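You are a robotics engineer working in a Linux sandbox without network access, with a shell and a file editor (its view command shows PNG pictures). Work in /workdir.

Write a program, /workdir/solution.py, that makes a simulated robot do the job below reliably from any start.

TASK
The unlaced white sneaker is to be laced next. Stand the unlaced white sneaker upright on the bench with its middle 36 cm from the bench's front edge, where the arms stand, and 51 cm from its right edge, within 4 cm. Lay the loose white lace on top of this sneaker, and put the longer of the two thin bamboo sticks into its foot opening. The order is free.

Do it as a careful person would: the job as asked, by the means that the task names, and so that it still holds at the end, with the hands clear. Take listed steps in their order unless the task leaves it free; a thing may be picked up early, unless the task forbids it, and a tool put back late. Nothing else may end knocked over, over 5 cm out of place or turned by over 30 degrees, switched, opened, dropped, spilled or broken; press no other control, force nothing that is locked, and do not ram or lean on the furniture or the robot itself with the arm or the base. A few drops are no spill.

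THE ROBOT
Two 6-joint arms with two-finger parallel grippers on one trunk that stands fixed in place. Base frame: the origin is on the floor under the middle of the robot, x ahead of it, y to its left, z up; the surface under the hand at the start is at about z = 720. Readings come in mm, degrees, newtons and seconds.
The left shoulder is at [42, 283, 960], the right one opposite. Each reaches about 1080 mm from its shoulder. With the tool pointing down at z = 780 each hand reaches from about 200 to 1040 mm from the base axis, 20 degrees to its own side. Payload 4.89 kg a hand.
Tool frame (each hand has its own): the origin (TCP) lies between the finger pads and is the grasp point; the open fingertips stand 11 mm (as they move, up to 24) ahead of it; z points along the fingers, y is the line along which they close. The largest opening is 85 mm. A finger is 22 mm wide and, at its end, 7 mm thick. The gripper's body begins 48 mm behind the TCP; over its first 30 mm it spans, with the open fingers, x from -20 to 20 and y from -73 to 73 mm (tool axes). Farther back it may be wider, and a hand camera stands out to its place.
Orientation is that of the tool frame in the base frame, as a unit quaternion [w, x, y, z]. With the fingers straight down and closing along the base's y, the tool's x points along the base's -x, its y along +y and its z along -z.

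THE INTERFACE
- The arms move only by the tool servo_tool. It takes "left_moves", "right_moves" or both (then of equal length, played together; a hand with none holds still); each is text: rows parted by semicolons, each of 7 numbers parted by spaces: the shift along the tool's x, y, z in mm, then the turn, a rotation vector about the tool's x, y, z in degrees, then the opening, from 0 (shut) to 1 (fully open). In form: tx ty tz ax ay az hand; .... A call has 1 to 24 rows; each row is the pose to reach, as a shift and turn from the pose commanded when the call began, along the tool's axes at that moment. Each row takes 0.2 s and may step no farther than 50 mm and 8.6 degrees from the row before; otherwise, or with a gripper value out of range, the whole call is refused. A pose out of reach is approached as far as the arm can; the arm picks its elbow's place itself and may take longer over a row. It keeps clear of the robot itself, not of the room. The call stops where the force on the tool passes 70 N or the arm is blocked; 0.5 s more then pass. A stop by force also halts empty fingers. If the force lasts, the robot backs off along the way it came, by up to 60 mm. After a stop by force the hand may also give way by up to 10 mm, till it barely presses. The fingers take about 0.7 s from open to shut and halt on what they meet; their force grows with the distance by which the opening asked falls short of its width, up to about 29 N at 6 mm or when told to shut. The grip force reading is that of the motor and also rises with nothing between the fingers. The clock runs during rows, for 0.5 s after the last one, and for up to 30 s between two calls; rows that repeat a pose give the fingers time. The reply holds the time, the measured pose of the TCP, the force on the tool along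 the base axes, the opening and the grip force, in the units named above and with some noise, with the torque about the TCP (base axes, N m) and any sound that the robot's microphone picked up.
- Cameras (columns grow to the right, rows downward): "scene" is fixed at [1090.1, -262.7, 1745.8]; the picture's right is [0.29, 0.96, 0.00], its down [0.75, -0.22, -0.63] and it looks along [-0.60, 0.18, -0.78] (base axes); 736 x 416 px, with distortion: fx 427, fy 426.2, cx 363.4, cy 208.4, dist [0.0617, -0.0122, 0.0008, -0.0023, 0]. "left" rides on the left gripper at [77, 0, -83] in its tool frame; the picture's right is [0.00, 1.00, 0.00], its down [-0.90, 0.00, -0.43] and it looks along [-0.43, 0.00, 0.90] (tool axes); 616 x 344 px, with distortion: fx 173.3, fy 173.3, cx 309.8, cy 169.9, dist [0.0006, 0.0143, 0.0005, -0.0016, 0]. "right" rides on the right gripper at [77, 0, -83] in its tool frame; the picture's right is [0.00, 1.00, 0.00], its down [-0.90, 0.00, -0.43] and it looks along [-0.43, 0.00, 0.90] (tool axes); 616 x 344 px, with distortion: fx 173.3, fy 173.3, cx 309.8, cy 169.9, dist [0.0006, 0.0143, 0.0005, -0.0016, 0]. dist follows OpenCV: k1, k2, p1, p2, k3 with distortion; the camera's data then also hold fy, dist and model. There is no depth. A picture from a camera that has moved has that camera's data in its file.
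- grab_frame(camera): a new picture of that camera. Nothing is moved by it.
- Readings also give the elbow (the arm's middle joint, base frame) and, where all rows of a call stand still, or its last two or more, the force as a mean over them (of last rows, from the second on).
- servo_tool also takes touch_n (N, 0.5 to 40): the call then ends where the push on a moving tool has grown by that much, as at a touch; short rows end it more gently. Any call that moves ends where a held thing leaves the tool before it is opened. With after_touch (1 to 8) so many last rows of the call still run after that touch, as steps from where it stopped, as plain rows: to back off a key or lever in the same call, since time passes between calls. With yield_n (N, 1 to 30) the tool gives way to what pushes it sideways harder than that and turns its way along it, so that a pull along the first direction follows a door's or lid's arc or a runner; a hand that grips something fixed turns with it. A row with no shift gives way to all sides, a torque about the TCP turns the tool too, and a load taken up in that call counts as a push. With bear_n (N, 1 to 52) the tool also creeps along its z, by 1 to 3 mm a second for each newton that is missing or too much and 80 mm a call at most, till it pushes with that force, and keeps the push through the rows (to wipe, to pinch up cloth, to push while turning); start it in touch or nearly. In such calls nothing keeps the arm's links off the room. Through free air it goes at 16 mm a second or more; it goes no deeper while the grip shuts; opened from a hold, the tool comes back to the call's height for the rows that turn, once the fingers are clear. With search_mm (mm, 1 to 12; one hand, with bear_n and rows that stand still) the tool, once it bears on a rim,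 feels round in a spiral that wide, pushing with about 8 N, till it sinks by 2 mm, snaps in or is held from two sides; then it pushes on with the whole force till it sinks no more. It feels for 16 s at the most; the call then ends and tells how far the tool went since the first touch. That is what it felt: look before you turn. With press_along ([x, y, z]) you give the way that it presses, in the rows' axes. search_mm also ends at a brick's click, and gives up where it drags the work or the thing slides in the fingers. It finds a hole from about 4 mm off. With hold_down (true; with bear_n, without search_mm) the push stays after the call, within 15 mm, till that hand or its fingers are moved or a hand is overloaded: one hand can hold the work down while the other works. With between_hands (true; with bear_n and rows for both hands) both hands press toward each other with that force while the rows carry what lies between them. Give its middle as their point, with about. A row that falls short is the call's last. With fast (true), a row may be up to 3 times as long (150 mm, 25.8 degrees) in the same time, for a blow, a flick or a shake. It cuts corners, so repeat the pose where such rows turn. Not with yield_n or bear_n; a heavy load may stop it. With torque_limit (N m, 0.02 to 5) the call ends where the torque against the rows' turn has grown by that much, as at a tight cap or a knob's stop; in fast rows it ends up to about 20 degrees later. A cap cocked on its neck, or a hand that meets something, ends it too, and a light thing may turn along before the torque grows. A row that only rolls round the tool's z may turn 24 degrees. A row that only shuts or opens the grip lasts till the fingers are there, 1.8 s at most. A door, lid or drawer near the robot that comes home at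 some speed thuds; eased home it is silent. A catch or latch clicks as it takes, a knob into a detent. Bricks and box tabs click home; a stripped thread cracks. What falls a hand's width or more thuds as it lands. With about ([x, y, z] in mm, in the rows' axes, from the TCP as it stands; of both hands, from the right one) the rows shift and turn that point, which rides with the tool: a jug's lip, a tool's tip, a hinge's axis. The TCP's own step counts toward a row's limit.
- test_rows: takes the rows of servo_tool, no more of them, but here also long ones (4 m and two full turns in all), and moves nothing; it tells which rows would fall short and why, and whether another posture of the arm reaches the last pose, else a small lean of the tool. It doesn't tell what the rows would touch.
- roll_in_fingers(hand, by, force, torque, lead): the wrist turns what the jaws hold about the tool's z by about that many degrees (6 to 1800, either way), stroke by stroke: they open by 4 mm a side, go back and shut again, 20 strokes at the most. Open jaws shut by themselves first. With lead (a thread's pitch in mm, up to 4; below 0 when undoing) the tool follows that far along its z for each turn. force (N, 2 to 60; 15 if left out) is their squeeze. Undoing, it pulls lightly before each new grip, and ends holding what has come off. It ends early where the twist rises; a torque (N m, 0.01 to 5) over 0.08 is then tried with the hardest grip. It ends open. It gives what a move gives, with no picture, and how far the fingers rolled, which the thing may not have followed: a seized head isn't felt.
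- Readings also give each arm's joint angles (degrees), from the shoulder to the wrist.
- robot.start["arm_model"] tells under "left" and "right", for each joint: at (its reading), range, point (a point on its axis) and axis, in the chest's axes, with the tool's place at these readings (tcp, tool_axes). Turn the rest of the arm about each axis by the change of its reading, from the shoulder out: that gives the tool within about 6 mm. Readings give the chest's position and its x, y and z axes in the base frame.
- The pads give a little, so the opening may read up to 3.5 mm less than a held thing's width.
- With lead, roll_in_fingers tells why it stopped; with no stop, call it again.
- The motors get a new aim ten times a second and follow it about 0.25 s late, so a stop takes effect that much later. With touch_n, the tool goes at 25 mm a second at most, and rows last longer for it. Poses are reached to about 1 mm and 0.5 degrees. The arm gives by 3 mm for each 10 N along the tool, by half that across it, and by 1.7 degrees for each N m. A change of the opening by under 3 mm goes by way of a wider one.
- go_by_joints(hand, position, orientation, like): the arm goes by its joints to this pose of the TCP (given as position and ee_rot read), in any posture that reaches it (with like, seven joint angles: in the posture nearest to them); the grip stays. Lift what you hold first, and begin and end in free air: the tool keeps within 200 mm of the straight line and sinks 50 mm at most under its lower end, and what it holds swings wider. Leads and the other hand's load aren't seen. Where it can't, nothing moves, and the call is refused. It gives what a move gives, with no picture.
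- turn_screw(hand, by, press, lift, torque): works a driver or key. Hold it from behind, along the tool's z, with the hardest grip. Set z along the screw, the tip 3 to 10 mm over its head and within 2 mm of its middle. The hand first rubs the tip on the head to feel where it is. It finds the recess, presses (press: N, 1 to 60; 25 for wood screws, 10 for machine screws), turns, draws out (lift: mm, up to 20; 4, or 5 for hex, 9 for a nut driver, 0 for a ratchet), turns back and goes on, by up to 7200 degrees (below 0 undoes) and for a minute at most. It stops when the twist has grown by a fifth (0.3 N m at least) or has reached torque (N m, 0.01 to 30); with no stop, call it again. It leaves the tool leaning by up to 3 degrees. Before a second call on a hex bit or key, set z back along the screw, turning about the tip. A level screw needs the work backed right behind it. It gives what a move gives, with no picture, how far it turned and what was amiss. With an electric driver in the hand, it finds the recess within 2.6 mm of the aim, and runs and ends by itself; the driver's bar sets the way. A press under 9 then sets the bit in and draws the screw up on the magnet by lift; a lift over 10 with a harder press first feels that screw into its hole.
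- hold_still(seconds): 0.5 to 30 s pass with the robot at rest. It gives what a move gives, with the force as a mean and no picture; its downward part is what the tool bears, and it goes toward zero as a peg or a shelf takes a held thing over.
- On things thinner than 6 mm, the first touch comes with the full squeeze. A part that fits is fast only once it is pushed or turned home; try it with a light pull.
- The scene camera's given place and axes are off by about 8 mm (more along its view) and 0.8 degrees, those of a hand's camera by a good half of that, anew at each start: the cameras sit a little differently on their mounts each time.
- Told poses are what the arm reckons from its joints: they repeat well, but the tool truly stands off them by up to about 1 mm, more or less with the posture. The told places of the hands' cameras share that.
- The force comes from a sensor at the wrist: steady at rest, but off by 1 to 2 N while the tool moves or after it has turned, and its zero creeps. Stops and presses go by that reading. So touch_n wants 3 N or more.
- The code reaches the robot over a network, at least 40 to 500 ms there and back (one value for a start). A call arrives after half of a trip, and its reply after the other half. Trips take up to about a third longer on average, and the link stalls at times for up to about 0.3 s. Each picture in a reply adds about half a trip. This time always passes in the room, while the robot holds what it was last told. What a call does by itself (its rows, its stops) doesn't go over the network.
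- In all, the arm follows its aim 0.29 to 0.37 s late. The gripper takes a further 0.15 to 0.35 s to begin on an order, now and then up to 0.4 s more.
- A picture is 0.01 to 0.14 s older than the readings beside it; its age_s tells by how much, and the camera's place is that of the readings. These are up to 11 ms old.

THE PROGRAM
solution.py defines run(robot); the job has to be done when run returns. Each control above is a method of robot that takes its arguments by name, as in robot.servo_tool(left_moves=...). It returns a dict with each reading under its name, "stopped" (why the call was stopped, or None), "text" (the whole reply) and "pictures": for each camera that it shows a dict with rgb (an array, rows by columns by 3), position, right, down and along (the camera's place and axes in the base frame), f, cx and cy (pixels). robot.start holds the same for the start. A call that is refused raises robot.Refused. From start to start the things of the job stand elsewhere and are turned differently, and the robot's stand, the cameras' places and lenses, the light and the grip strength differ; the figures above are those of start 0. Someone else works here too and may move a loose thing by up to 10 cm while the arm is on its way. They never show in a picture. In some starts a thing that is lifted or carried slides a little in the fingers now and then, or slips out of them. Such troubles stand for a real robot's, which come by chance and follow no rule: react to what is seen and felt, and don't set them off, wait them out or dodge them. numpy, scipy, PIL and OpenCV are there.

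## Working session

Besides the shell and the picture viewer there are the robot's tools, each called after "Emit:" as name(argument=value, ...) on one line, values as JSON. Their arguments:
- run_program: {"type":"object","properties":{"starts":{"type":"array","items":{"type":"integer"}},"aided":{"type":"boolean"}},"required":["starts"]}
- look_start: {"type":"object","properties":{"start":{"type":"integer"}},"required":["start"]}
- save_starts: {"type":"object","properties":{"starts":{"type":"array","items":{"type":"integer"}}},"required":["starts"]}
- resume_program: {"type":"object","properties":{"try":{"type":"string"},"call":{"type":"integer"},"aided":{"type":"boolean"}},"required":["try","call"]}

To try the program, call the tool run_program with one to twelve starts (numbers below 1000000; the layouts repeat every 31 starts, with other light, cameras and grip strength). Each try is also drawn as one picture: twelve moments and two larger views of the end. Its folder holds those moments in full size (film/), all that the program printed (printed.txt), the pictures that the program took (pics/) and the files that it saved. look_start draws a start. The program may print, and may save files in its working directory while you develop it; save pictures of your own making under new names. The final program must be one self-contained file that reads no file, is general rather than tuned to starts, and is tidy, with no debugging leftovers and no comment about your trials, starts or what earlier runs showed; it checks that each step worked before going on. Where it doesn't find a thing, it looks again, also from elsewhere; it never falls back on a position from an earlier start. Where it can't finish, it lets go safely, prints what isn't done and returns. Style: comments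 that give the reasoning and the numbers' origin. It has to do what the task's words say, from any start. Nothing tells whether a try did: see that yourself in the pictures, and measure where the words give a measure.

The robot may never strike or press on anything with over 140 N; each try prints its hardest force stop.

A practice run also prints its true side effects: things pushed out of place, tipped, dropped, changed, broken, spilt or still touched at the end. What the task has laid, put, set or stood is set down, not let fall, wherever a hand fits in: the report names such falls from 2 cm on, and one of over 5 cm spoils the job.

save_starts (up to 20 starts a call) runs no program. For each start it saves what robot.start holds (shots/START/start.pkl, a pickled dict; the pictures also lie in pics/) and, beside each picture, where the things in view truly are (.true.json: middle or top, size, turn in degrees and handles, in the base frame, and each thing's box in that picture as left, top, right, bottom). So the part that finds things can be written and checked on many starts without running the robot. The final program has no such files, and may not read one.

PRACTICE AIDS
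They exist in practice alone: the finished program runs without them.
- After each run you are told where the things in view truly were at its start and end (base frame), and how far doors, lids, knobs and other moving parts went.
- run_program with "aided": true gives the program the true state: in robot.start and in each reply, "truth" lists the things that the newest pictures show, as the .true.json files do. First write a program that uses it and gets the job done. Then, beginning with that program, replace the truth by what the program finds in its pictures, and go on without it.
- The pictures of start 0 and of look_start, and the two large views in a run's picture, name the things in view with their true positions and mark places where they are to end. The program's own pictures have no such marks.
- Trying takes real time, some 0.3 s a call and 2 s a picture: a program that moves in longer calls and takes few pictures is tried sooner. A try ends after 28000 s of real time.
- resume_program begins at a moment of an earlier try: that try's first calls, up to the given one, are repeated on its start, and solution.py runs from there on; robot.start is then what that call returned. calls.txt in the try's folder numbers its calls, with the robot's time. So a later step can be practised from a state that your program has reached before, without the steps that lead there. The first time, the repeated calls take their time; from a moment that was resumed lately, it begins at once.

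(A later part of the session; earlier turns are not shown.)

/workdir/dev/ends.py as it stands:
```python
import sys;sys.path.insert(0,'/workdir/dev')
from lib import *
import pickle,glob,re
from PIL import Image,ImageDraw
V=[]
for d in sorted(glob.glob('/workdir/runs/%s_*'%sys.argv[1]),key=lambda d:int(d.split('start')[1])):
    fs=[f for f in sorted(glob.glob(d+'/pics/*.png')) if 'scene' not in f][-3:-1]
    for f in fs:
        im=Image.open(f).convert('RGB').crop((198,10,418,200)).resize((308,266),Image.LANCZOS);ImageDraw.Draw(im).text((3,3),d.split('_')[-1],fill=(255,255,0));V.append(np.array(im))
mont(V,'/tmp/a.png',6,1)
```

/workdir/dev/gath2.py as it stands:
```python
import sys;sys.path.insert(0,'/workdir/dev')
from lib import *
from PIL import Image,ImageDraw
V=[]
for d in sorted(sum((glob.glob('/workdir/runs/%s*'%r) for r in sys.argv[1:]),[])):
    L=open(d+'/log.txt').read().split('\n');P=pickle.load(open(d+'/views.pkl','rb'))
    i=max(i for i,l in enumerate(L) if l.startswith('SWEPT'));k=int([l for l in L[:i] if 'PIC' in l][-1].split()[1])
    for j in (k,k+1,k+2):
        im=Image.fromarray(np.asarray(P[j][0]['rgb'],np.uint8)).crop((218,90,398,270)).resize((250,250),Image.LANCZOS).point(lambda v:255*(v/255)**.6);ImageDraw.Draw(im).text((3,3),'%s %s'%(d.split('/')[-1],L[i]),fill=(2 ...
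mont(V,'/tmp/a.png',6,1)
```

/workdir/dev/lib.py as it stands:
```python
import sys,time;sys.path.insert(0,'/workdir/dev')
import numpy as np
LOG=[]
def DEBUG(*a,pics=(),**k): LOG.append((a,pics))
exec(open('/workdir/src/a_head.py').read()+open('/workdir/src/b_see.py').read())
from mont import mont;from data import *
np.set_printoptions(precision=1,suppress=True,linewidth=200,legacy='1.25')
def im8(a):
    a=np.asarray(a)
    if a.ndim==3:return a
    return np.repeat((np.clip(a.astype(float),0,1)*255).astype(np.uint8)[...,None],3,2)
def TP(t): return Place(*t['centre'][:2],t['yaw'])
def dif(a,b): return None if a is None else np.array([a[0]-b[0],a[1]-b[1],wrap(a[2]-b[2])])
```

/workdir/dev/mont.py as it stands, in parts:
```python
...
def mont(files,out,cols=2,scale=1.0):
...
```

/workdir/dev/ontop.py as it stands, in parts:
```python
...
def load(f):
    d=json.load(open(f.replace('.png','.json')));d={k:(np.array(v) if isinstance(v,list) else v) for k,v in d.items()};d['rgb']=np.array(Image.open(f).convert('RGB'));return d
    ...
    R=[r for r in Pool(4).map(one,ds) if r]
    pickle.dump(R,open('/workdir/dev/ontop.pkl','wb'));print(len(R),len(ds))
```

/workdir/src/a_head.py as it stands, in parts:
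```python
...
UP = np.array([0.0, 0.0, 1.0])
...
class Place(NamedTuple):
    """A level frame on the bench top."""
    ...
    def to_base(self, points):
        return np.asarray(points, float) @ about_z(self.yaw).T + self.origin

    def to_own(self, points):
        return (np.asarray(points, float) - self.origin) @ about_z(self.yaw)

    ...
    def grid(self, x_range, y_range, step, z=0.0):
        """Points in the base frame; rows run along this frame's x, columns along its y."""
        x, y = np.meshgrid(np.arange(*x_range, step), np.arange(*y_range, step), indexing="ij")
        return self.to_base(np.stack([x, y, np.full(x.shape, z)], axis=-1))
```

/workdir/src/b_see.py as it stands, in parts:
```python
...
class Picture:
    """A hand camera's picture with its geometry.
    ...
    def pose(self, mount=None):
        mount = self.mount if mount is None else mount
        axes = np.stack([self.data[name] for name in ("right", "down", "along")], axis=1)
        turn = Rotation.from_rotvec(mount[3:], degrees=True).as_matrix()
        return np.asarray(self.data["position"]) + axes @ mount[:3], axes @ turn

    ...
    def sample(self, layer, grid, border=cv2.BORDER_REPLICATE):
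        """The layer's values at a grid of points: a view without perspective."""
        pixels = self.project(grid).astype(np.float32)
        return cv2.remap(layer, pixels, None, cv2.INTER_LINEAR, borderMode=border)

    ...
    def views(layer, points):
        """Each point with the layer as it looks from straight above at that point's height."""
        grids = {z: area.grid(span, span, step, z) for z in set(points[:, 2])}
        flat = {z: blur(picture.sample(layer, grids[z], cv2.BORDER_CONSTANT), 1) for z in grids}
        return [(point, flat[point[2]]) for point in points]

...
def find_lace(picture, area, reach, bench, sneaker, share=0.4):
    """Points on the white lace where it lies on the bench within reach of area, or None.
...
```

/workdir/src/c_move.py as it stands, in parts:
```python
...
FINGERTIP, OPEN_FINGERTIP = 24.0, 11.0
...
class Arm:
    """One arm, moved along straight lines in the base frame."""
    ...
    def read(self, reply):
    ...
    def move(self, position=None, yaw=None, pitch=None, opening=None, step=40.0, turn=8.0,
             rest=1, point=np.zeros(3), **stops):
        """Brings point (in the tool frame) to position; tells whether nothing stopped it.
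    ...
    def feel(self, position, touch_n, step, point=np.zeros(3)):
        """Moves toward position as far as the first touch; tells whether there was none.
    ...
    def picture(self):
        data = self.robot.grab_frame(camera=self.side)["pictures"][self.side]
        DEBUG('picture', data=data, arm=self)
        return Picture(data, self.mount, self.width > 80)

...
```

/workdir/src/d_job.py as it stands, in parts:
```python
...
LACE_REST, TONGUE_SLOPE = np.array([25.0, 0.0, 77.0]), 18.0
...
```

```bash
cd /workdir && for d in runs/049_*; do echo "${d#runs/} $(grep -E '^(SWEPT)' $d/log.txt | tr '\n' ' ') $(grep -E '^ON' $d/log.txt | cut -c4- | tail -2| tr '\n' ' ') $(grep ^GRIP $d/log.txt | tail -1 | awk '{print $(NF-1),$NF}')"; done; for s in 2017 2020; do echo; grep -B5 -A3 -E "70|passed|limit" runs/049_start$s/log.txt | grep -B5 -A3 "stopped" | grep -B5 -A3 -v "changed by" | grep -B4 -A3 stopped| cut -c1-190 | tail -24; done; echo; awk '/^COIL/{f=1} f' runs/049_start2010/log.txt | grep -vE "^(cand|loops|IN)" | cut -c1-150; python3 dev/gath2.py 049_start2010 049_start2017; cp /tmp/a.png /tmp/b.png; python3 dev/ends.py 049
```

```text
049_start2010 SWEPT 0.100 10.8  0.020 0.084  -40.0 0.0
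049_start2011 SWEPT 0.399 12.7  0.021 0.236  -30.0 0.0
049_start2013 SWEPT 0.0 13.6  0.010 0.161  -30.0 0.0
049_start2014 SWEPT 2.5 9.7 SWEPT 0.200 9.1  0.022 0.261  -30.0 0.0
049_start2015 SWEPT 0.200 13.2  0.017 0.215  -30.0 0.0
049_start2016 SWEPT 1.299 9.6 SWEPT 0.100 8.3  0.013 0.167  -30.0 0.0
049_start2017 SWEPT 2.600 10.1 SWEPT 1.200 9.4 SWEPT 0.600 8.6  0.014 0.173  -30.0 0.0
049_start2019 SWEPT 1.5 10.5 SWEPT 0.399 9.4  0.082 0.134  -30.0 0.0
049_start2020 SWEPT 0.5 12.0  0.016 0.237  -30.0 0.0
049_start2021 SWEPT 0.200 11.5  0.020 0.161  -30.0 0.0
049_start2036 SWEPT 0.170 8.4  0.019 0.229  -30.0 15.0
049_start2043 SWEPT 0.100 13.3  0.018 0.156  -30.0 0.0

lace 0.279 2328.0
COIL 2.465
  r t174.6 [ 351.4 -255.5  733.7] y-30 p-0 w85.0 F[-0.3 -0.2  0.5] 
  r t176.2 [ 351.3 -255.2  731.2] y-30 p-0 w85.0 F[0.  0.3 1.6] 
  r t198.7 [ 351.  -255.8  744.6] y-30 p0 w12.9 F[-0.5 -0.   4. ] stopped in row 18 (right hand): the force on the tool passed its limit at 70 N (the readings are from after th
  r t202.1 [ 351.1 -255.6  744.6] y-30 p-0 w8.6 F[-0.2  0.1  3.2] 
SWEPT 0.600 8.6
  r t205.4 [ 351.1 -256.3  909.6] y-30 p-0 w8.6 F[-0.2 -0.4 -0.4] 

lace 0.262 2412.0
COIL 2.309
  r t183.1 [ 301.3 -255.2  733.6] y-30 p-0 w85.2 F[ 0.2 -0.1  0.6] 
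  r t184.7 [ 300.8 -255.2  731. ] y-30 p-0 w85.2 F[ 0.2 -0.1  1.7] 
  r t187.4 [ 301.2 -255.1  739.6] y-30 p0 w61.5 F[-1.   0.   9.3] stopped in row 6 (right hand): the held thing left the tool; the commanded pose is now the measured one
  r t190.4 [ 301.4 -255.   746. ] y-30 p0 w13.5 F[-0.8 -0.   6.7] stopped in row 13 (right hand): the force on the tool passed its limit at 70 N (the readings are from after th
  r t192.5 [ 301.7 -255.1  744.5] y-30 p0 w12.0 F[-0.1 -0.1  2.5] 
SWEPT 0.5 12.0
  r t195.8 [ 301.1 -255.6  909.7] y-30 p-0 w9.5 F[-0.2  0.  -0.2] 

COIL 1.125
  r t182.8 [ 350.6 -255.   732.8] y-40 p0 w85.2 F[-0.9  0.   0.2] 
  r t184.3 [ 350.9 -255.5  730.9] y-40 p0 w85.2 F[-0.8  0.2  1.6] 
  r t187.1 [ 351.1 -255.4  738.8] y-40 p0 w65.7 F[-1.3  0.6  8.7] stopped in row 6 (right hand): the held thing left the tool; the commanded pose is n
  r t194.8 [ 351.3 -255.2  744.1] y-40 p0 w10.8 F[-0.9  0.2  4.1] 
SWEPT 0.100 10.8
  r t198.1 [ 350.6 -255.3  909.1] y-40 p-0 w8.5 F[-0.5  0.4 -0.7] 
  r t200.6 [ 418.  -186.6  927. ] y-89 p0 w8.1 F[-0.6 -1.   0.7] 
  PIC 26
TRACK Place(x=534.652, y=-124.648, yaw=89.799)
  r t203.8 [534.2 -91.8 915.3] y-90 p-18 w8.1 F[-0.6 -0.3  0.7] 
  r t206.3 [535.  -92.2 849.6] y-90 p-18 w8.1 F[-1.   0.2  0.7] 
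  PIC 27
UNDER 5 5
  r t210.3 [535.2 -92.1 820.2] y-90 p-18 w8.1 F[-0.2  0.4  1.3] stopped in row 16 (right hand): the force on the tool changed by as much as was asked;
  r t211.5 [535.3 -91.8 820. ] y-90 p-18 w8.1 F[0.2 1.  2. ] stopped in row 3 (right hand): the force on the tool changed by as much as was asked; the
  r t213.2 [534.9 -92.6 821.4] y-90 p-18 w21.2 F[ 0.7  1.  -0.3] 
  r t214.9 [535.4 -91.4 822.3] y-90 p-18 w34.1 F[ 0.3  0.5 -0.2] 
  r t216.4 [535.4 -91.4 822.3] y-90 p-18 w51.2 F[ 0.4  0.4 -0.4] 
  r t218.1 [535.2 -92.4 821.2] y-90 p-18 w85.2 F[0.3 0.3 0.3] 
  r t220.8 [534.9 -92.3 910.4] y-90 p-18 w85.2 F[ 0.1  0.7 -0.1] 
  r t223.7 [ 645.6 -212.7  940.7] y-35 p27 w85.2 F[ 0.9 -1.5 -1.2] 
  PIC 28
  r t227.2 [ 529.  -138.9  993.2] y35 p-17 w85.2 F[ 0.9  3.4 -2.2] 
  PIC 29
MEASURE [Place(x=536.516, y=-123.135, yaw=90.839), Place(x=536.886, y=-123.381, yaw=90.671)]
ON 0.084
lace 0.147 1396.0
lace 0.073 320.0
STATE Place(x=536.886, y=-123.381, yaw=90.671) []
  r t229.8 [ 489.  -122.7 1054.8] y0 p-15 w85.2 F[ 0.6  2.3 -1.8] 
  PIC 30
TRACK Place(x=535.491, y=-124.089, yaw=90.614)
lace 0.085 436.0
line [[ 595.3 -328.6  722. ]  [ 557.1 -177.4  722. ]] 0.364 -0.257
```

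View /tmp/a.png

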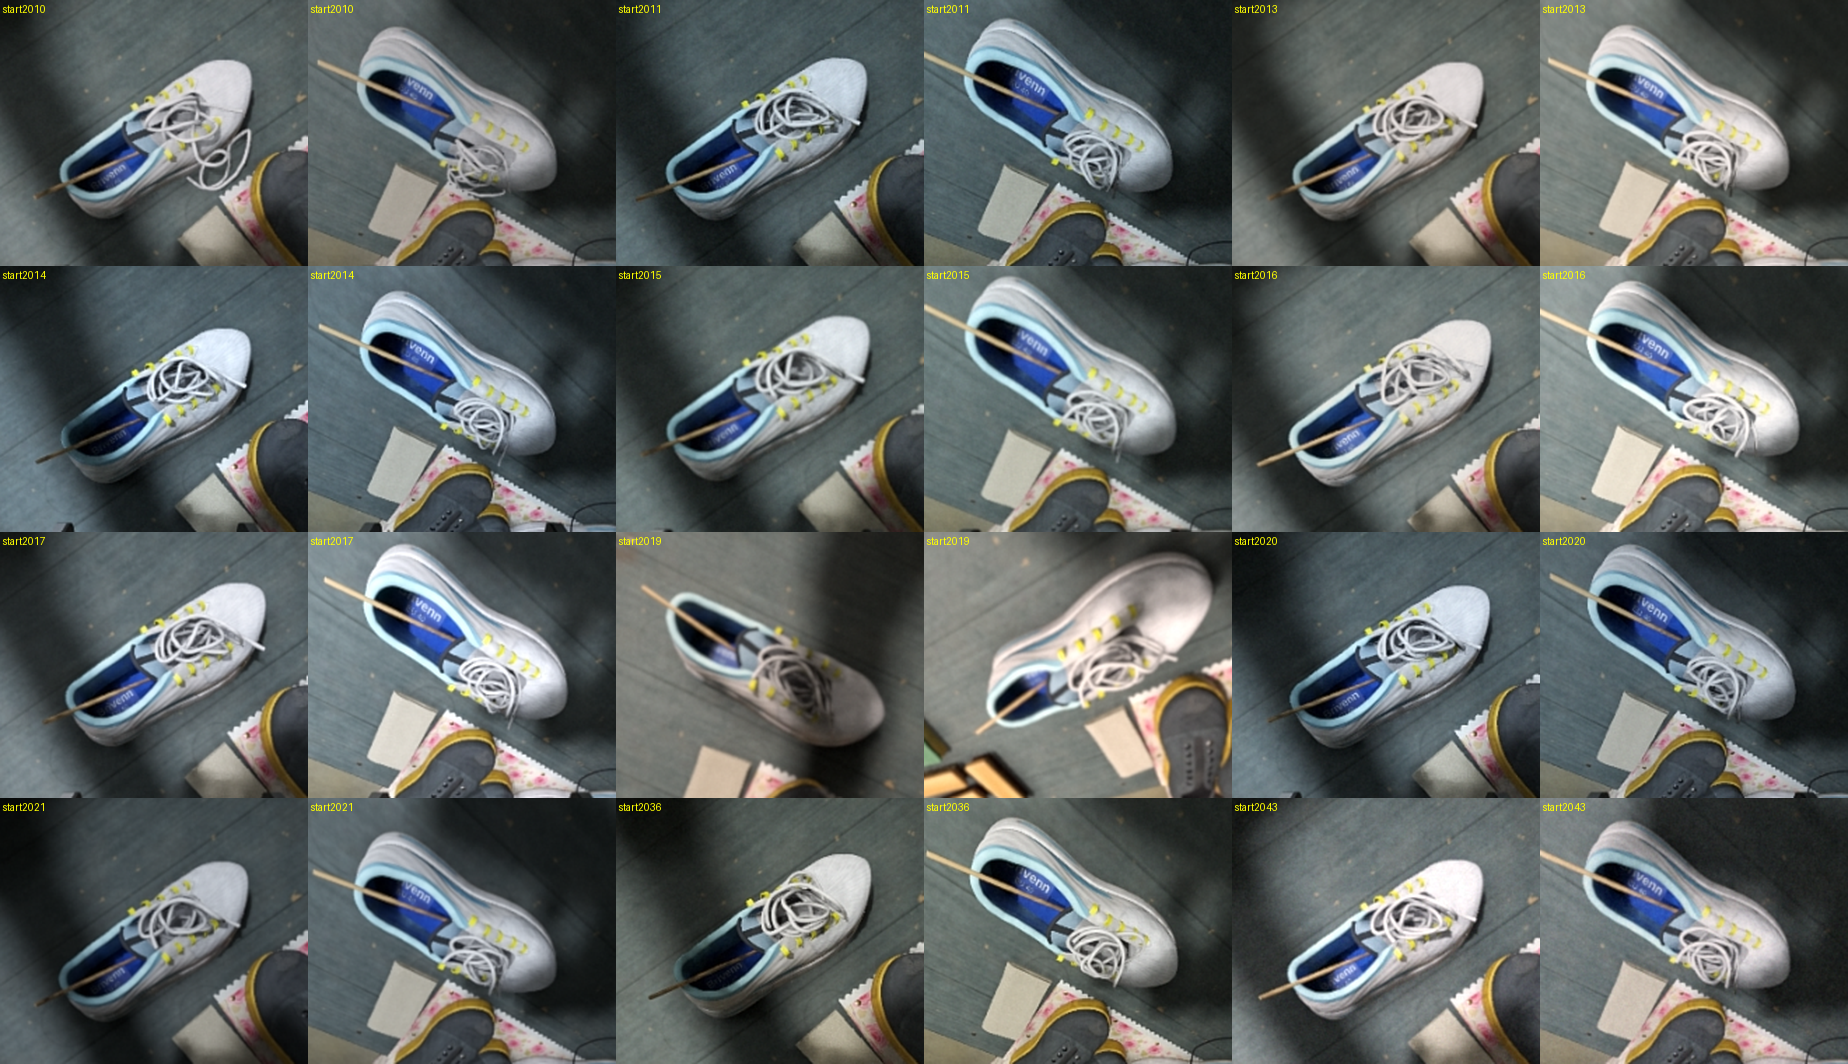

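View /tmp/b.png

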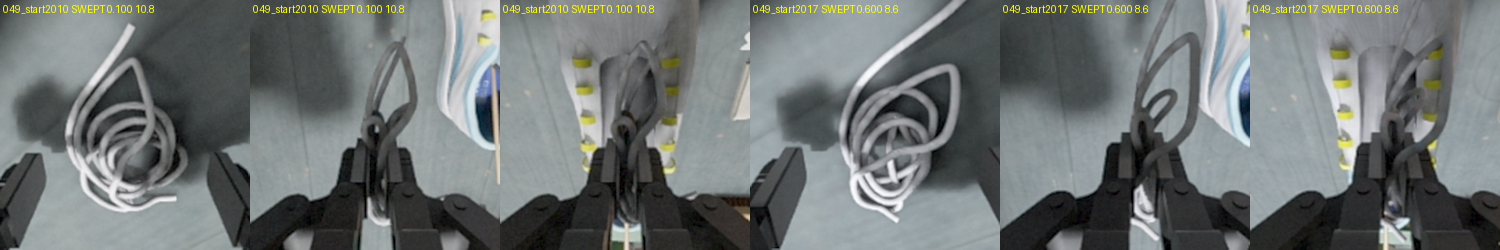

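```bash
cd /workdir && tail -26 runs/049_start2010/calls.txt | tr '\n' ';'; cat dev/x_rel.py; sed -n '/def gather_lace/,/return arm/p' dev/src_040/d_job.py; grep -n -B3 CLOSING_ARC dev/src_040/c_move.py
cat > dev/x_rel2.py <<'E'
def _run(robot):
    arm=Arm(robot,'right');arm.opening=0.0
    arm.picture()
    position = arm.position + 2 * UP
    for opening in (0.25, 0.4, 0.6, 1.0):
        arm.move(position, opening=opening);arm.picture()
    for h in (15,30,50,88):
        arm.move(position+h*UP,step=10);arm.picture()
E
python3 dev/build.py dev dev/x_rel2.py
```

```text
99 179.9 s servo_tool;100 181.0 s servo_tool;101 181.1 s grab_frame;102 182.8 s servo_tool;103 184.3 s servo_tool;104 187.1 s servo_tool;105 194.8 s servo_tool;106 198.1 s servo_tool;107 200.6 s servo_tool;108 200.7 s grab_frame;109 203.8 s servo_tool;110 206.3 s servo_tool;111 206.4 s grab_frame;112 210.3 s servo_tool;113 211.5 s servo_tool;114 213.2 s servo_tool;115 214.9 s servo_tool;116 216.4 s servo_tool;117 218.1 s servo_tool;118 220.8 s servo_tool;119 223.7 s servo_tool;120 223.8 s grab_frame;121 227.2 s servo_tool;122 227.3 s grab_frame;123 229.8 s servo_tool;124 229.9 s grab_frame;def _before(robot):
    f=Arm.feel
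    def feel(self,position,touch_n,step,point=np.zeros(3)):
        if point.any(): DEBUG('PRE');self.picture()
        r=f(self,position,touch_n,step,point)
        if point.any(): DEBUG('REL');self.picture()
        return r
    Arm.feel=feel
    def gather_lace(self, grip):
        """Sweeps the whole coil together; a turn left hanging would pull it off the sneaker.

        The hand follows the fingertips' arc step by step, so that they just brush the bench. If
        they push with more than 5 N, as on a strand, it eases off; the arm gives 1 mm for 4 N.
        """
        arm = self.arm
        tips = Place.under(grip.position + FINGERTIP * arm.axes[:, 2])
        if not (arm.feel(grip.position, 8, step=15)
                and self.still_there(tips, self.coil_between_fingers)):
            return False
        free, eased = arm.push, 0.0
        for width, ahead in CLOSING_ARC:
            deeper = FINGERTIP - ahead - eased
            arm.move(grip.position + deeper * arm.axes[:, 2], opening=width / WIDEST)
            eased += max(arm.push - free - 5, 0) / 4
        return arm.shut(arm.position + UP)
1239 lines
```

Emit:
resume_program(try="049_start2010", call=113)

```text
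start 2010: the program ran to its end; ended at 225 s after 17 calls; force stops 0; side effects: none; picture: runs/050_start2010/film.png
truly, at the start (base frame, mm): unlaced white sneaker middle [273.0, 140.0, 773.0], turned -87.0 degrees; workbench top [535.0, -20.0, 720.0], turned -90.0 degrees; white lace middle [351.0, -257.0, 727.0]; bamboo lacing stick middle [570.0, 125.0, 722.0], turned 65.0 degrees; striped lace middle [679.0, 297.0, 750.0]; white sneaker middle [691.0, 245.0, 773.0], turned -54.0 degrees; shoe cleaner spray trigger middle [509.0, -531.0, 900.0], turned to -0.0 degrees (shut 0.0, open 20.0); beige skate shoe middle [950.0, 425.0, 867.0], turned 19.0 degrees; orange-heeled running shoe middle [991.0, 338.0, 849.0], turned 11.0 degrees; blue palm brush middle [849.0, 232.0, 735.0], turned -65.0 degrees; cream polishing rag middle [722.0, -133.0, 726.0], its own corners [[643.0, -107.0, 723.0], [645.0, -108.0, 729.0], [794.0, -97.0, 729.0], [792.0, -94.0, 723.0]], 55% lying open; sponge middle [550.0, -450.0, 736.0]; brown dusting brush middle [705.0, -385.0, 737.0], turned -2.0 degrees; beige skate shoe middle [930.0, 457.0, 777.0], turned 13.0 degrees; orange-heeled running shoe middle [955.0, 372.0, 771.0], turned 7.0 degrees; black lace middle [881.0, 161.0, 742.0]
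truly, at the end (base frame, mm): unlaced white sneaker middle [535.0, -122.0, 773.0], turned 90.0 degrees; workbench top [535.0, -20.0, 720.0], turned -90.0 degrees; white lace middle [568.0, -92.0, 779.0]; bamboo lacing stick middle [535.0, -195.0, 792.0], turned 90.0 degrees; cream polishing rag middle [722.0, -133.0, 726.0], its own corners [[643.0, -107.0, 723.0], [645.0, -108.0, 729.0], [794.0, -97.0, 729.0], [792.0, -94.0, 723.0]], 55% lying open; black canvas shoe middle [757.0, -32.0, 764.0], turned 169.0 degrees; black canvas shoe middle [818.0, 60.0, 764.0], turned -6.0 degrees; brown dusting brush middle [705.0, -385.0, 737.0], turned -2.0 degrees; sponge middle [550.0, -450.0, 736.0]; white sneaker middle [691.0, 245.0, 773.0], turned -54.0 degrees; shoe cleaner spray trigger middle [509.0, -531.0, 900.0], turned to -0.0 degrees (shut 0.0, open 20.0); striped lace middle [679.0, 297.0, 750.0]
truly, parts that move: shoe cleaner spray trigger turns from 0 (shut) to 20 (open) degrees: -0 at the start, -0 to -0 on the way, -0 at the end
rounds 0
```

```bash
cd /workdir && cat > dev/crop.py <<'E'
"""crop.py RUN cols: all pictures of a run, cropped round the fingers"""
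import sys;sys.path.insert(0,'/workdir/dev')
from lib import *
from PIL import Image,ImageDraw
V=[]
for d in sorted(sum((glob.glob('/workdir/runs/%s*'%r) for r in sys.argv[1].split(',')),[])):
    for j,p in enumerate(pickle.load(open(d+'/views.pkl','rb'))):
        im=Image.fromarray(np.asarray(p[0]['rgb'],np.uint8)).crop((208,70,408,270)).resize((300,300),Image.LANCZOS).point(lambda v:255*(v/255)**.7);ImageDraw.Draw(im).text((3,3),'%s %d'%(d.split('/')[-1],j),fill=(255,255,0));V.append(np.array(im))
mont(V,'/tmp/a.png',int(sys.argv[2]),1)
E
python3 dev/crop.py 050 5; grep -n -B3 -A2 "^CLOSING_ARC" dev/src_040/*.py
```

```text
dev/src_040/d_job.py-13-OVER_OPENING, ON_INSOLE = np.array([-95.0, 0.0, 122.0]), np.array([-2.0, 0.0, INSOLE])
dev/src_040/d_job.py-14-# How far the fingertips stand ahead of the TCP at each opening as they close. The last two
dev/src_040/d_job.py-15-# steps add 1 to 2, as the strands need room under them when they are squeezed.
dev/src_040/d_job.py:16:CLOSING_ARC = ((68, 17.4), (60, 19.2), (51, 20.6), (42, 21.8), (32, 23.2), (23, 24.8), (15, 26.0))
dev/src_040/d_job.py-17-# On the middle of the tongue the loops keep the coil from sliding off.
dev/src_040/d_job.py-18-LACE_REST, TONGUE_SLOPE = np.array([25.0, 0.0, 77.0]), 18.0
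```

View /tmp/a.png

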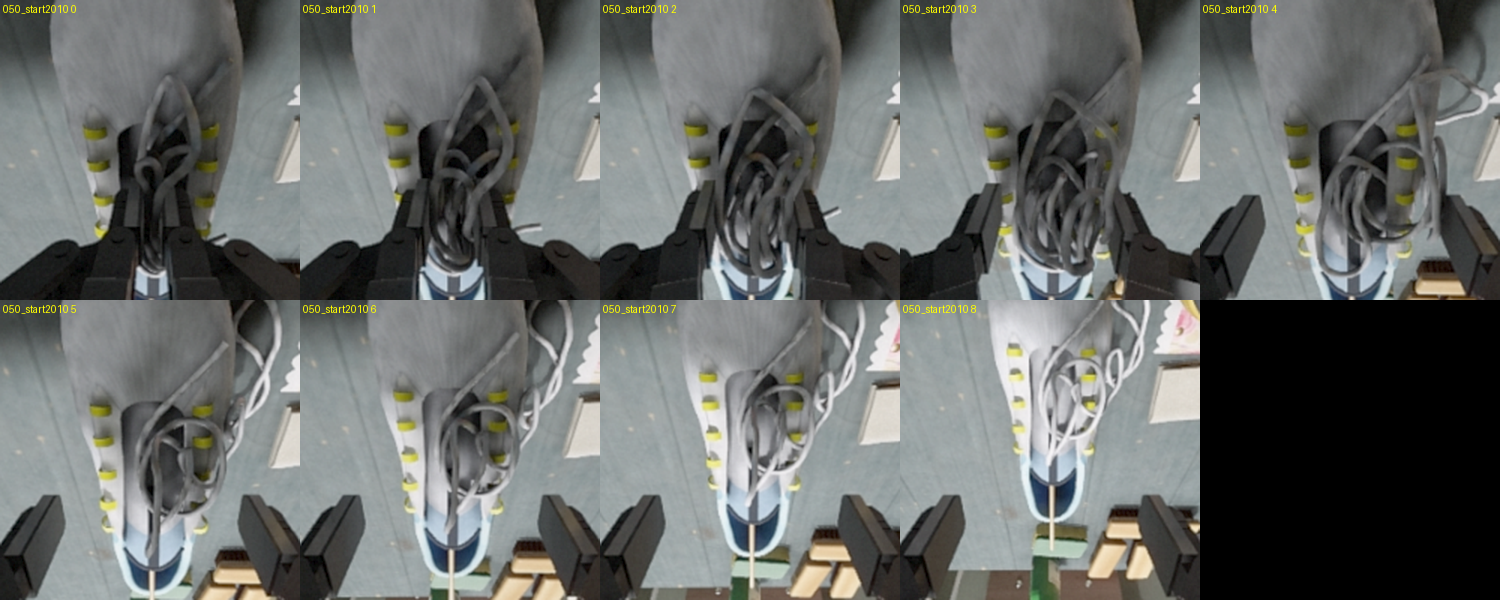

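```bash
cd /workdir && ls runs/049_start2010; python3 - <<'E'
import sys;sys.path.insert(0,'/workdir/dev')
from lib import *
from PIL import Image,ImageDraw
import re,os
R=[r for r in pickle.load(open('/workdir/dev/ontop.pkl','rb')) if r[0][:3] in('032','038','039','040')]
V=[]
for n,D,m,s in R:
    P=[Picture(d,m,True) for d in D];s=Place(*s)
    p=min(P,key=lambda p:abs(s.to_own(p.pose()[0])[1]))
    im=Image.fromarray(p.sample(p.data['rgb'],s.grid((-50,120),(-75,75),1.0,80.)[::-1,::-1].copy()));ImageDraw.Draw(im).text((3,3),n,fill=(255,255,0));V.append(np.array(im))
mont(V,'/tmp/a.png',12,1)
A=[]
for d in sorted(glob.glob('/workdir/runs/0[234]*')):
    if os.path.exists(d+'/log.txt'):
        t=open(d+'/log.txt').read()
        if 'UNDER' in t:
            a=[float(x) for x in re.findall(r'^lace \S+ (\S+)',t[t.rindex('UNDER'):],re.M)]
            if a:A.append((max(a),d[14:]))
print(len(A),sorted(A)[-14:])
E
```

```text
calls.txt
film
film.png
log.txt
pics
printed.txt
solution.py
views.pkl
74 [(472.0, '049_start2036'), (476.0, '048_start2008'), (488.0, '029_start174'), (496.0, '029_start168'), (496.0, '038_start193'), (536.0, '032_start51'), (548.0, '039_start202'), (548.0, '039_start204'), (576.0, '049_start2016'), (632.0, '038_start187'), (692.0, '038_start190'), (708.0, '032_start59'), (752.0, '032_start85'), (1396.0, '049_start2010')]
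```

View /tmp/a.png

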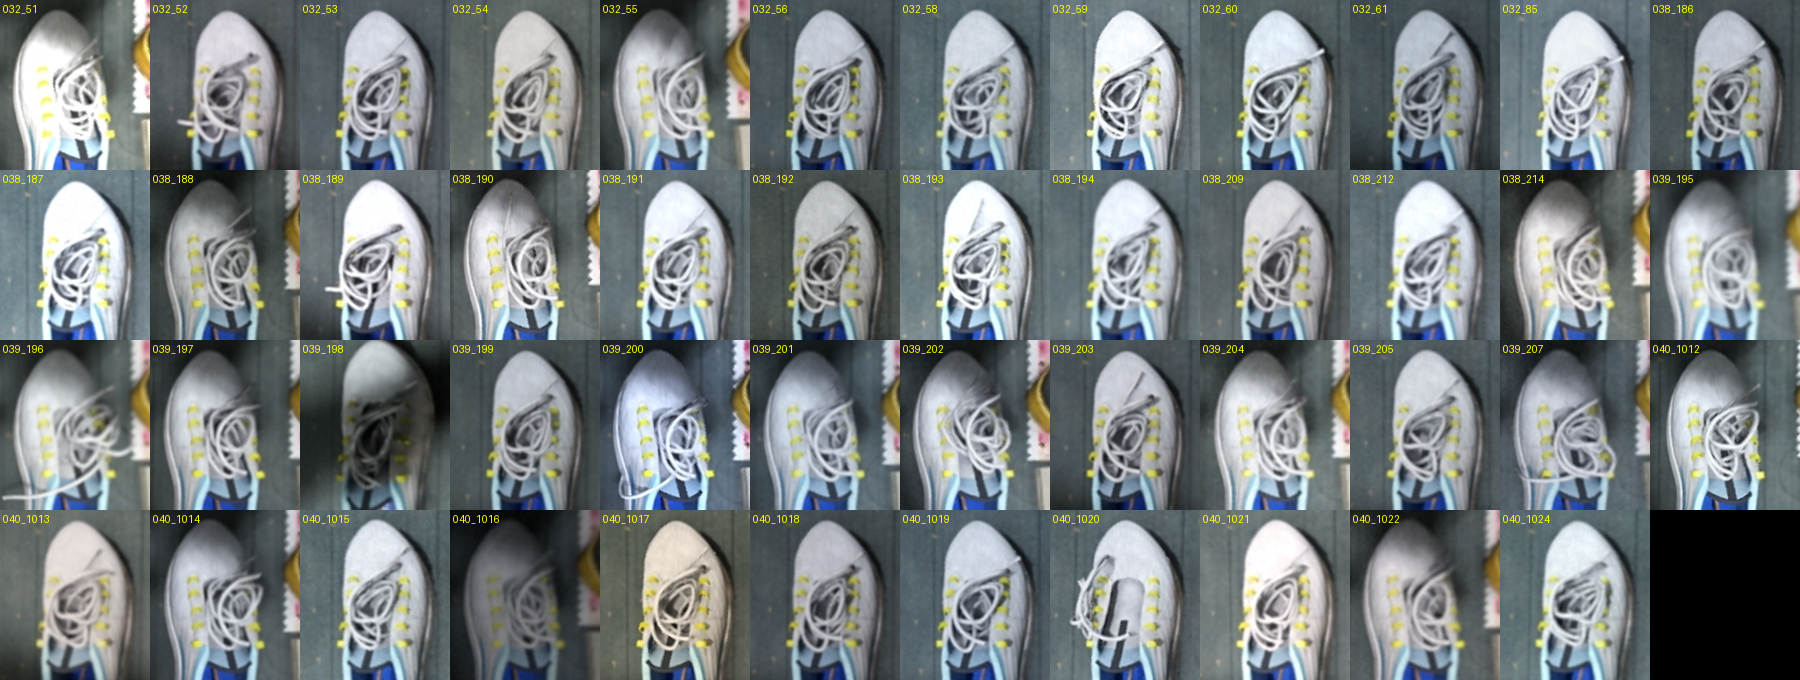

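```bash
cd /workdir && cp -r src dev/src_049 && diff dev/src_040/d_job.py src/d_job.py; diff dev/src_040/c_move.py src/c_move.py
cat > dev/x_rel2.py <<'E'
def _run(robot):
    arm=Arm(robot,'right');arm.opening=0.0;S=Place(x=534.652, y=-124.648, yaw=89.799)
    rest, tips = S.to_base(LACE_REST+[0,4,0]), np.array([0.0, 0.0, FINGERTIP])
    arm.move(rest + 30 * UP, step=10, rest=2, point=tips)
    arm.feel(rest - 6 * UP, 3, step=2.2, point=tips)
    arm.picture()
    position = arm.position + 2 * UP
    for opening in (0.25, 0.4, 0.6, 1.0):
        arm.move(position, opening=opening);arm.picture()
    for h in (15,88):
        arm.move(position+h*UP,step=10);arm.picture()
E
python3 dev/build.py dev dev/x_rel2.py
```

```text
14,16d13
< # How far the fingertips stand ahead of the TCP at each opening as they close. The last two
< # steps add 1 to 2, as the strands need room under them when they are squeezed.
< CLOSING_ARC = ((68, 17.4), (60, 19.2), (51, 20.6), (42, 21.8), (32, 23.2), (23, 24.8), (15, 26.0))
48c45
<         left_at, given_up, astray = {}, [], None
---
>         left_at, missed, astray = {}, [], None
51a49
>             # A thing that wasn't found is sought once more, since the sneaker has moved by then.
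53c51
<             step = next((step for step, done in steps if not done and step not in given_up), None)
---
>             step = next((step for step, done in steps if not done and missed.count(step) < 2), None)
65c63
<                     given_up.append(step)
---
>                     missed.append(step)
135,136c133,134
<                 DEBUG('BARE', [crossings(view, place) for view in pictures])
<                 if max(crossings(view, place) for view in pictures) < LACED:
---
>                 DEBUG('BARE', [crossings(pictures, place)])
>                 if crossings(pictures, place) < LACED:
311c309
<         """The best of (cost, grip) that the hand reaches with 10 to spare.
---
>         """The best of (cost, grip) that the hand reaches with 5 to spare.
327c325
<             if self.arm.reaches(grip.position - 10 * UP, grip.yaw, grip.pitch):
---
>             if self.arm.reaches(grip.position - 5 * UP, grip.yaw, grip.pitch):
360c358
<         arm = self.arm
---
>         arm, down = self.arm, np.r_[grip.position[:2], BENCH_Z + FINGERTIP]
363c361
<         if np.linalg.norm(arm.position - grip.position) > 10:
---
>         if np.linalg.norm(arm.position - down) > 10:
365,366c363,364
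<             arm.move(np.r_[grip.position[:2], TRAVEL_Z], grip.yaw, grip.pitch, step=25)
<             arm.feel(grip.position, 6, step=10)
---
>             arm.move(np.r_[down[:2], TRAVEL_Z], grip.yaw, grip.pitch, step=25)
>             arm.feel(down, 6, step=10)
426c424,425
<                 yield cost + 0.08 * abs(pitch), Grip(tips - FINGERTIP * axes[:, 2], yaw, pitch, WIDEST)
---
>                 position = tips - OPEN_FINGERTIP * axes[:, 2]
>                 yield cost + 0.08 * abs(pitch), Grip(position, yaw, pitch, WIDEST)
437,438c436,437
<         The hand follows the fingertips' arc step by step, so that they just brush the bench. If
<         they push with more than 5 N, as on a strand, it eases off; the arm gives 1 mm for 4 N.
---
>         A strand (4 thick) that keeps the shut fingertips 1 or more off the bench is half out of
>         their hold. The coil is narrower once it has been squeezed, so it is then swept again.
440,443c439,440
<         arm = self.arm
<         tips = Place.under(grip.position + FINGERTIP * arm.axes[:, 2])
<         if not (arm.feel(grip.position, 8, step=15)
<                 and self.still_there(tips, self.coil_between_fingers)):
---
>         arm, tips = self.arm, Place.under(grip.back(-OPEN_FINGERTIP))
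>         if not arm.feel(grip.back(20), 8, step=15):
445,450c442,451
<         free, eased = arm.push, 0.0
<         for width, ahead in CLOSING_ARC:
<             deeper = FINGERTIP - ahead - eased
<             arm.move(grip.position + deeper * arm.axes[:, 2], opening=width / WIDEST)
<             eased += max(arm.push - free - 5, 0) / 4
<         return arm.shut(arm.position + UP)
---
>         for _ in range(3):
>             arm.move(grip.back(20), opening=1.0)
>             if not self.still_there(tips, self.coil_between_fingers):
>                 return False
>             arm.feel(grip.back(2), 8, step=10)
>             arm.sweep_shut()
>             DEBUG('SWEPT', arm.position[2] - grip.back(FINGERTIP - OPEN_FINGERTIP)[2], arm.width)
>             if arm.position[2] < grip.back(FINGERTIP - OPEN_FINGERTIP)[2] + 1:
>                 break
>         return arm.holds
5,6c5,6
< # The nearly shut fingertips stand this far ahead of the TCP.
< FINGERTIP = 24.0
---
> # The fingertips stand this far ahead of the TCP when nearly shut and when wide open.
> FINGERTIP, OPEN_FINGERTIP = 24.0, 11.0
67d66
<         self.push = -float(self.axes[:, 2] @ reply[f"{self.side}_ft_force"])
101a101,106
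>     def servo(self, rows, **stops):
>         """Plays the rows; gives the reason why they were stopped, if they were."""
>         reply = self.robot.servo_tool(**{f"{self.side}_moves": rows}, **stops)
>         self.read(reply)
>         return reply["stopped"]
> 
121,124c126,127
<             reply = self.robot.servo_tool(**{f"{self.side}_moves": self.rows(poses)}, **stops)
<             self.read(reply)
<             if reply["stopped"]:
<                 if opening is None and "left the tool" in reply["stopped"]:
---
>             if stopped := self.servo(self.rows(poses), **stops):
>                 if opening is None and "left the tool" in stopped:
156a160,172
> 
>     def sweep_shut(self):
>         """Sets the open fingertips on the bench and shuts them slowly, bearing on it with 3 N."""
>         def bear(widths):
>             openings = np.clip(np.divide(widths, WIDEST), 0, 1)
>             return self.servo("; ".join(f"0 0 0 0 0 0 {value:.3f}" for value in openings), bear_n=3)
> 
>         bear([WIDEST] * 4)
>         self.opening = 0.0
>         # The robot may take the tips' rubbing for a hold that is lost, and end the call early.
>         for _ in range(8):
>             if not bear(np.arange(min(self.width, WIDEST) - 4, -10, -4)):
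>                 break
1242 lines
```

Emit:
resume_program(try="049_start2010", call=111)

```text
start 2010: the program ran to its end; ended at 224 s after 16 calls; force stops 0; side effects: none; picture: runs/051_start2010/film.png
truly, at the start (base frame, mm): unlaced white sneaker middle [273.0, 140.0, 773.0], turned -87.0 degrees; workbench top [535.0, -20.0, 720.0], turned -90.0 degrees; white lace middle [351.0, -257.0, 727.0]; bamboo lacing stick middle [570.0, 125.0, 722.0], turned 65.0 degrees; striped lace middle [679.0, 297.0, 750.0]; white sneaker middle [691.0, 245.0, 773.0], turned -54.0 degrees; shoe cleaner spray trigger middle [509.0, -531.0, 900.0], turned to -0.0 degrees (shut 0.0, open 20.0); beige skate shoe middle [950.0, 425.0, 867.0], turned 19.0 degrees; orange-heeled running shoe middle [991.0, 338.0, 849.0], turned 11.0 degrees; blue palm brush middle [849.0, 232.0, 735.0], turned -65.0 degrees; cream polishing rag middle [722.0, -133.0, 726.0], its own corners [[643.0, -107.0, 723.0], [645.0, -108.0, 729.0], [794.0, -97.0, 729.0], [792.0, -94.0, 723.0]], 55% lying open; sponge middle [550.0, -450.0, 736.0]; brown dusting brush middle [705.0, -385.0, 737.0], turned -2.0 degrees; beige skate shoe middle [930.0, 457.0, 777.0], turned 13.0 degrees; orange-heeled running shoe middle [955.0, 372.0, 771.0], turned 7.0 degrees; black lace middle [881.0, 161.0, 742.0]
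truly, at the end (base frame, mm): unlaced white sneaker middle [535.0, -122.0, 773.0], turned 90.0 degrees; workbench top [535.0, -20.0, 720.0], turned -90.0 degrees; white lace middle [554.0, -96.0, 797.0]; bamboo lacing stick middle [535.0, -196.0, 792.0], turned 90.0 degrees; cream polishing rag middle [722.0, -133.0, 726.0], its own corners [[643.0, -107.0, 723.0], [645.0, -108.0, 729.0], [794.0, -97.0, 729.0], [792.0, -94.0, 723.0]], 55% lying open; black canvas shoe middle [757.0, -32.0, 764.0], turned 169.0 degrees; black canvas shoe middle [818.0, 60.0, 764.0], turned -6.0 degrees; brown dusting brush middle [705.0, -385.0, 737.0], turned -2.0 degrees; sponge middle [550.0, -450.0, 736.0]; white sneaker middle [691.0, 245.0, 773.0], turned -54.0 degrees; shoe cleaner spray trigger middle [509.0, -531.0, 900.0], turned to -0.0 degrees (shut 0.0, open 20.0); striped lace middle [679.0, 297.0, 750.0]
truly, parts that move: shoe cleaner spray trigger turns from 0 (shut) to 20 (open) degrees: -0 at the start, -0 to -0 on the way, -0 at the end
rounds 0
```

```bash
cd /workdir && python3 dev/crop.py 051 4
```

```text
(no output)
```

View /tmp/a.png

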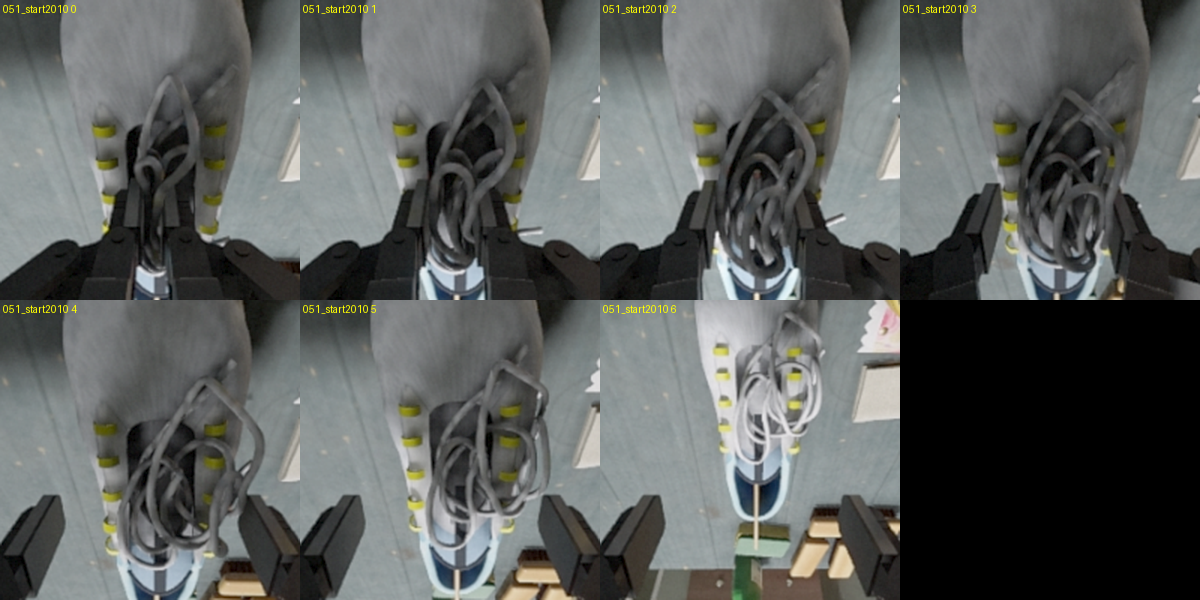

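```bash
cd /workdir && python3 - <<'E'
import glob,re,os,numpy as np
for d in sorted(glob.glob('runs/03[289]*')+glob.glob('runs/04[123]*')):
    if not os.path.exists(d+'/log.txt'):continue
    t=open(d+'/log.txt').read()
    if 'COIL' not in t:continue
    L=t[t.index('COIL'):].split('\n')[1:14];o=[]
    for l in L:
        m=re.match(r'  [lr] t\S+ \[(.*?)\] y(\S+) p(\S+) w(\S+) F\[(.*?)\]',l)
        if m:o.append((float(m[1].split()[2]),float(m[4]),float(m[5].split()[2]),m[2],m[3]))
    if len(o)>9:print(d[5:].replace('start',''),o[0][3:],'F',' '.join('%.0f'%x[2] for x in o[:8]),'z',o[3][0],o[6][0],'w',[x[1] for x in o[7:10]],'ESC' if d[5:].replace('start','') in('039_196','039_200','039_207','038_189','032_52') else '')
E
```

```text
032_51 ('-30', '-0') F 1 -0 0 1 1 0 2 3 z 742.0 746.7 w [9.2, 8.8, 8.0] 
032_52 ('-30', '15') F 1 1 2 6 8 1 -0 0 z 744.6 748.3 w [7.5, 7.5, 6.8] ESC
032_53 ('-30', '0') F -0 -0 1 5 6 2 -1 1 z 742.4 746.2 w [9.7, 9.7, 8.4] 
032_54 ('-30', '-0') F 0 -0 3 2 1 -1 -0 -0 z 742.0 746.1 w [10.1, 10.1, 8.8] 
032_55 ('-30', '-0') F 0 -0 1 3 5 1 0 -0 z 742.4 745.4 w [8.5, 8.5, 8.0] 
032_56 ('-30', '-0') F 1 4 6 8 8 2 0 -0 z 742.8 747.7 w [9.2, 9.2, 8.1] 
032_58 ('-30', '0') F 2 4 7 7 7 2 0 -0 z 742.7 747.6 w [8.4, 8.0, 7.1] 
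032_59 ('-30', '-0') F 2 2 2 4 6 12 -0 -0 z 742.3 747.3 w [8.4, 7.9, 7.2] 
032_60 ('-30', '-0') F 3 7 8 6 5 -0 0 -0 z 742.5 747.4 w [12.8, 12.0, 10.0] 
032_61 ('-30', '-0') F 0 0 1 4 2 -0 -1 0 z 742.1 745.5 w [9.1, 8.8, 8.3] 
032_85 ('-40', '-0') F 3 0 0 2 1 0 -0 -0 z 742.2 746.3 w [10.0, 9.5, 9.5] 
038_186 ('-30', '1') F 0 1 -0 4 4 -0 0 0 z 742.2 745.6 w [8.9, 8.9, 8.4] 
038_187 ('-30', '0') F 2 5 7 9 9 4 0 -0 z 742.8 746.8 w [9.5, 9.5, 8.2] 
038_188 ('-30', '-0') F -0 1 3 3 3 1 -1 -0 z 742.2 746.0 w [8.8, 8.1, 7.5] 
038_189 ('-30', '15') F 0 1 1 5 5 3 0 0 z 744.3 748.1 w [8.4, 8.4, 7.7] ESC
038_190 ('-30', '0') F 0 -0 1 5 3 1 -1 1 z 742.5 745.4 w [9.6, 9.2, 8.5] 
038_191 ('-30', '0') F 3 4 9 9 6 2 -0 -0 z 742.9 747.6 w [8.2, 8.2, 7.6] 
038_192 ('-30', '-0') F 0 1 0 2 9 -0 1 1 z 742.3 747.1 w [9.9, 9.9, 8.8] 
038_193 ('-30', '-0') F -0 0 2 6 5 4 -1 2 z 742.7 745.5 w [8.7, 8.5, 7.1] 
038_194 ('-30', '-0') F 1 -0 0 1 2 1 3 -0 z 742.5 746.6 w [8.8, 8.8, 8.4] 
038_209 ('-30', '-0') F 2 4 5 6 4 1 -0 2 z 742.1 746.2 w [10.5, 9.6, 9.3] 
038_212 ('-30', '-0') F 0 0 2 2 4 0 1 1 z 742.3 746.0 w [8.8, 8.4, 7.9] 
038_214 ('-30', '0') F -0 0 -1 0 14 -1 -1 -0 z 742.5 748.5 w [9.5, 9.5, 8.2] 
039_195 ('-30', '-0') F 0 -1 0 1 3 -1 0 0 z 742.1 746.2 w [8.1, 7.6, 6.8] 
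039_196 ('-30', '0') F 2 5 9 11 8 3 2 1 z 743.4 747.4 w [8.7, 8.4, 6.7] ESC
039_197 ('-30', '0') F 2 2 4 7 5 5 -0 -0 z 742.4 745.0 w [8.8, 8.5, 7.5] 
039_198 ('-30', '0') F 0 1 -1 0 3 -0 -0 1 z 742.2 745.6 w [11.7, 11.2, 9.9] 
039_199 ('-30', '-0') F 0 0 1 4 7 3 -1 1 z 742.7 745.1 w [9.9, 9.1, 8.3] 
039_200 ('-30', '0') F 2 4 9 10 9 5 1 0 z 743.2 747.0 w [8.8, 7.6, 6.7] ESC
039_201 ('-30', '-0') F 1 -0 3 4 6 3 0 -1 z 742.4 745.5 w [12.0, 10.4, 10.0] 
039_202 ('-30', '0') F 2 4 8 10 8 5 -0 -1 z 743.3 746.8 w [8.8, 8.4, 6.8] 
039_203 ('-30', '-0') F -0 0 0 2 3 -1 -0 -0 z 742.1 746.6 w [8.8, 8.8, 8.3] 
039_204 ('-30', '-0') F 0 -0 0 1 3 -1 -1 -2 z 742.2 745.6 w [12.5, 12.5, 10.9] 
039_205 ('-30', '0') F 0 0 4 5 8 3 0 2 z 742.7 746.9 w [9.2, 8.7, 7.6] 
039_207 ('-30', '15') F 4 5 8 11 8 4 -0 -0 z 745.2 749.8 w [8.1, 8.1, 7.3] ESC
```

```bash
cd /workdir && cat > /tmp/sp.py <<'E'
import sys;sys.path.insert(0,'/workdir/dev')
from lib import *
import re,os
from PIL import Image,ImageDraw
A=[]
for d in sorted(glob.glob('/workdir/runs/0[2345]*')):
    if not os.path.exists(d+'/log.txt') or '/044' in d:continue
    t=open(d+'/log.txt').read();P=None
    if '/05' in d: b=Place(175,-630,0);s=Place(535.5,-123,90);idx=[-1]
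    elif 'UNDER' in t and 'BENCH' in t:
        b=eval(re.findall(r'BENCH .* (Place\(.*\))',t)[-1]);s=eval(re.findall(r'STATE (Place\(.*?\))',t)[-1]);idx=[-3,-2,-1]
    else:continue
    P=pickle.load(open(d+'/views.pkl','rb'))
    for i in idx:
        p=Picture(*P[i]);LOG.clear();find_lace(p,s,200,b,s,share=.01);a,pics=LOG[-1]
        im=p.sample(p.data['rgb'],s.grid((-200,200),(-200,200),2.,6.));im[pics[0]]=(255,0,0)
        A.append((a[2],round(float(a[1]),3),d[14:].replace('start',''),i,im[::-1,::-1].copy()))
A.sort(key=lambda a:-a[0]);print([a[:4] for a in A[:12]]);print([a[:4] for a in sorted(A,key=lambda a:-a[1])[:8]])
mont([a[4] for a in A[:10]],'/tmp/a.png',5,1.5)
E
python3 /tmp/sp.py
```

```text
[(1396.0, 0.148, '049_2010', -3), (1160.0, 0.137, '050_2010', -1), (752.0, 0.257, '032_85', -3), (692.0, 0.128, '032_59', -1), (676.0, 0.1, '038_190', -1), (632.0, 0.123, '038_187', -2), (576.0, 0.088, '049_2016', -2), (568.0, 0.113, '038_190', -2), (568.0, 0.109, '039_202', -1), (560.0, 0.115, '032_59', -2), (544.0, 0.103, '032_51', -1), (540.0, 0.103, '039_204', -1)]
[(752.0, 0.257, '032_85', -3), (500.0, 0.204, '038_187', -3), (1396.0, 0.148, '049_2010', -3), (248.0, 0.145, '038_212', -3), (240.0, 0.144, '047_1020', -2), (240.0, 0.138, '048_2007', -3), (1160.0, 0.137, '050_2010', -1), (692.0, 0.128, '032_59', -1)]
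```

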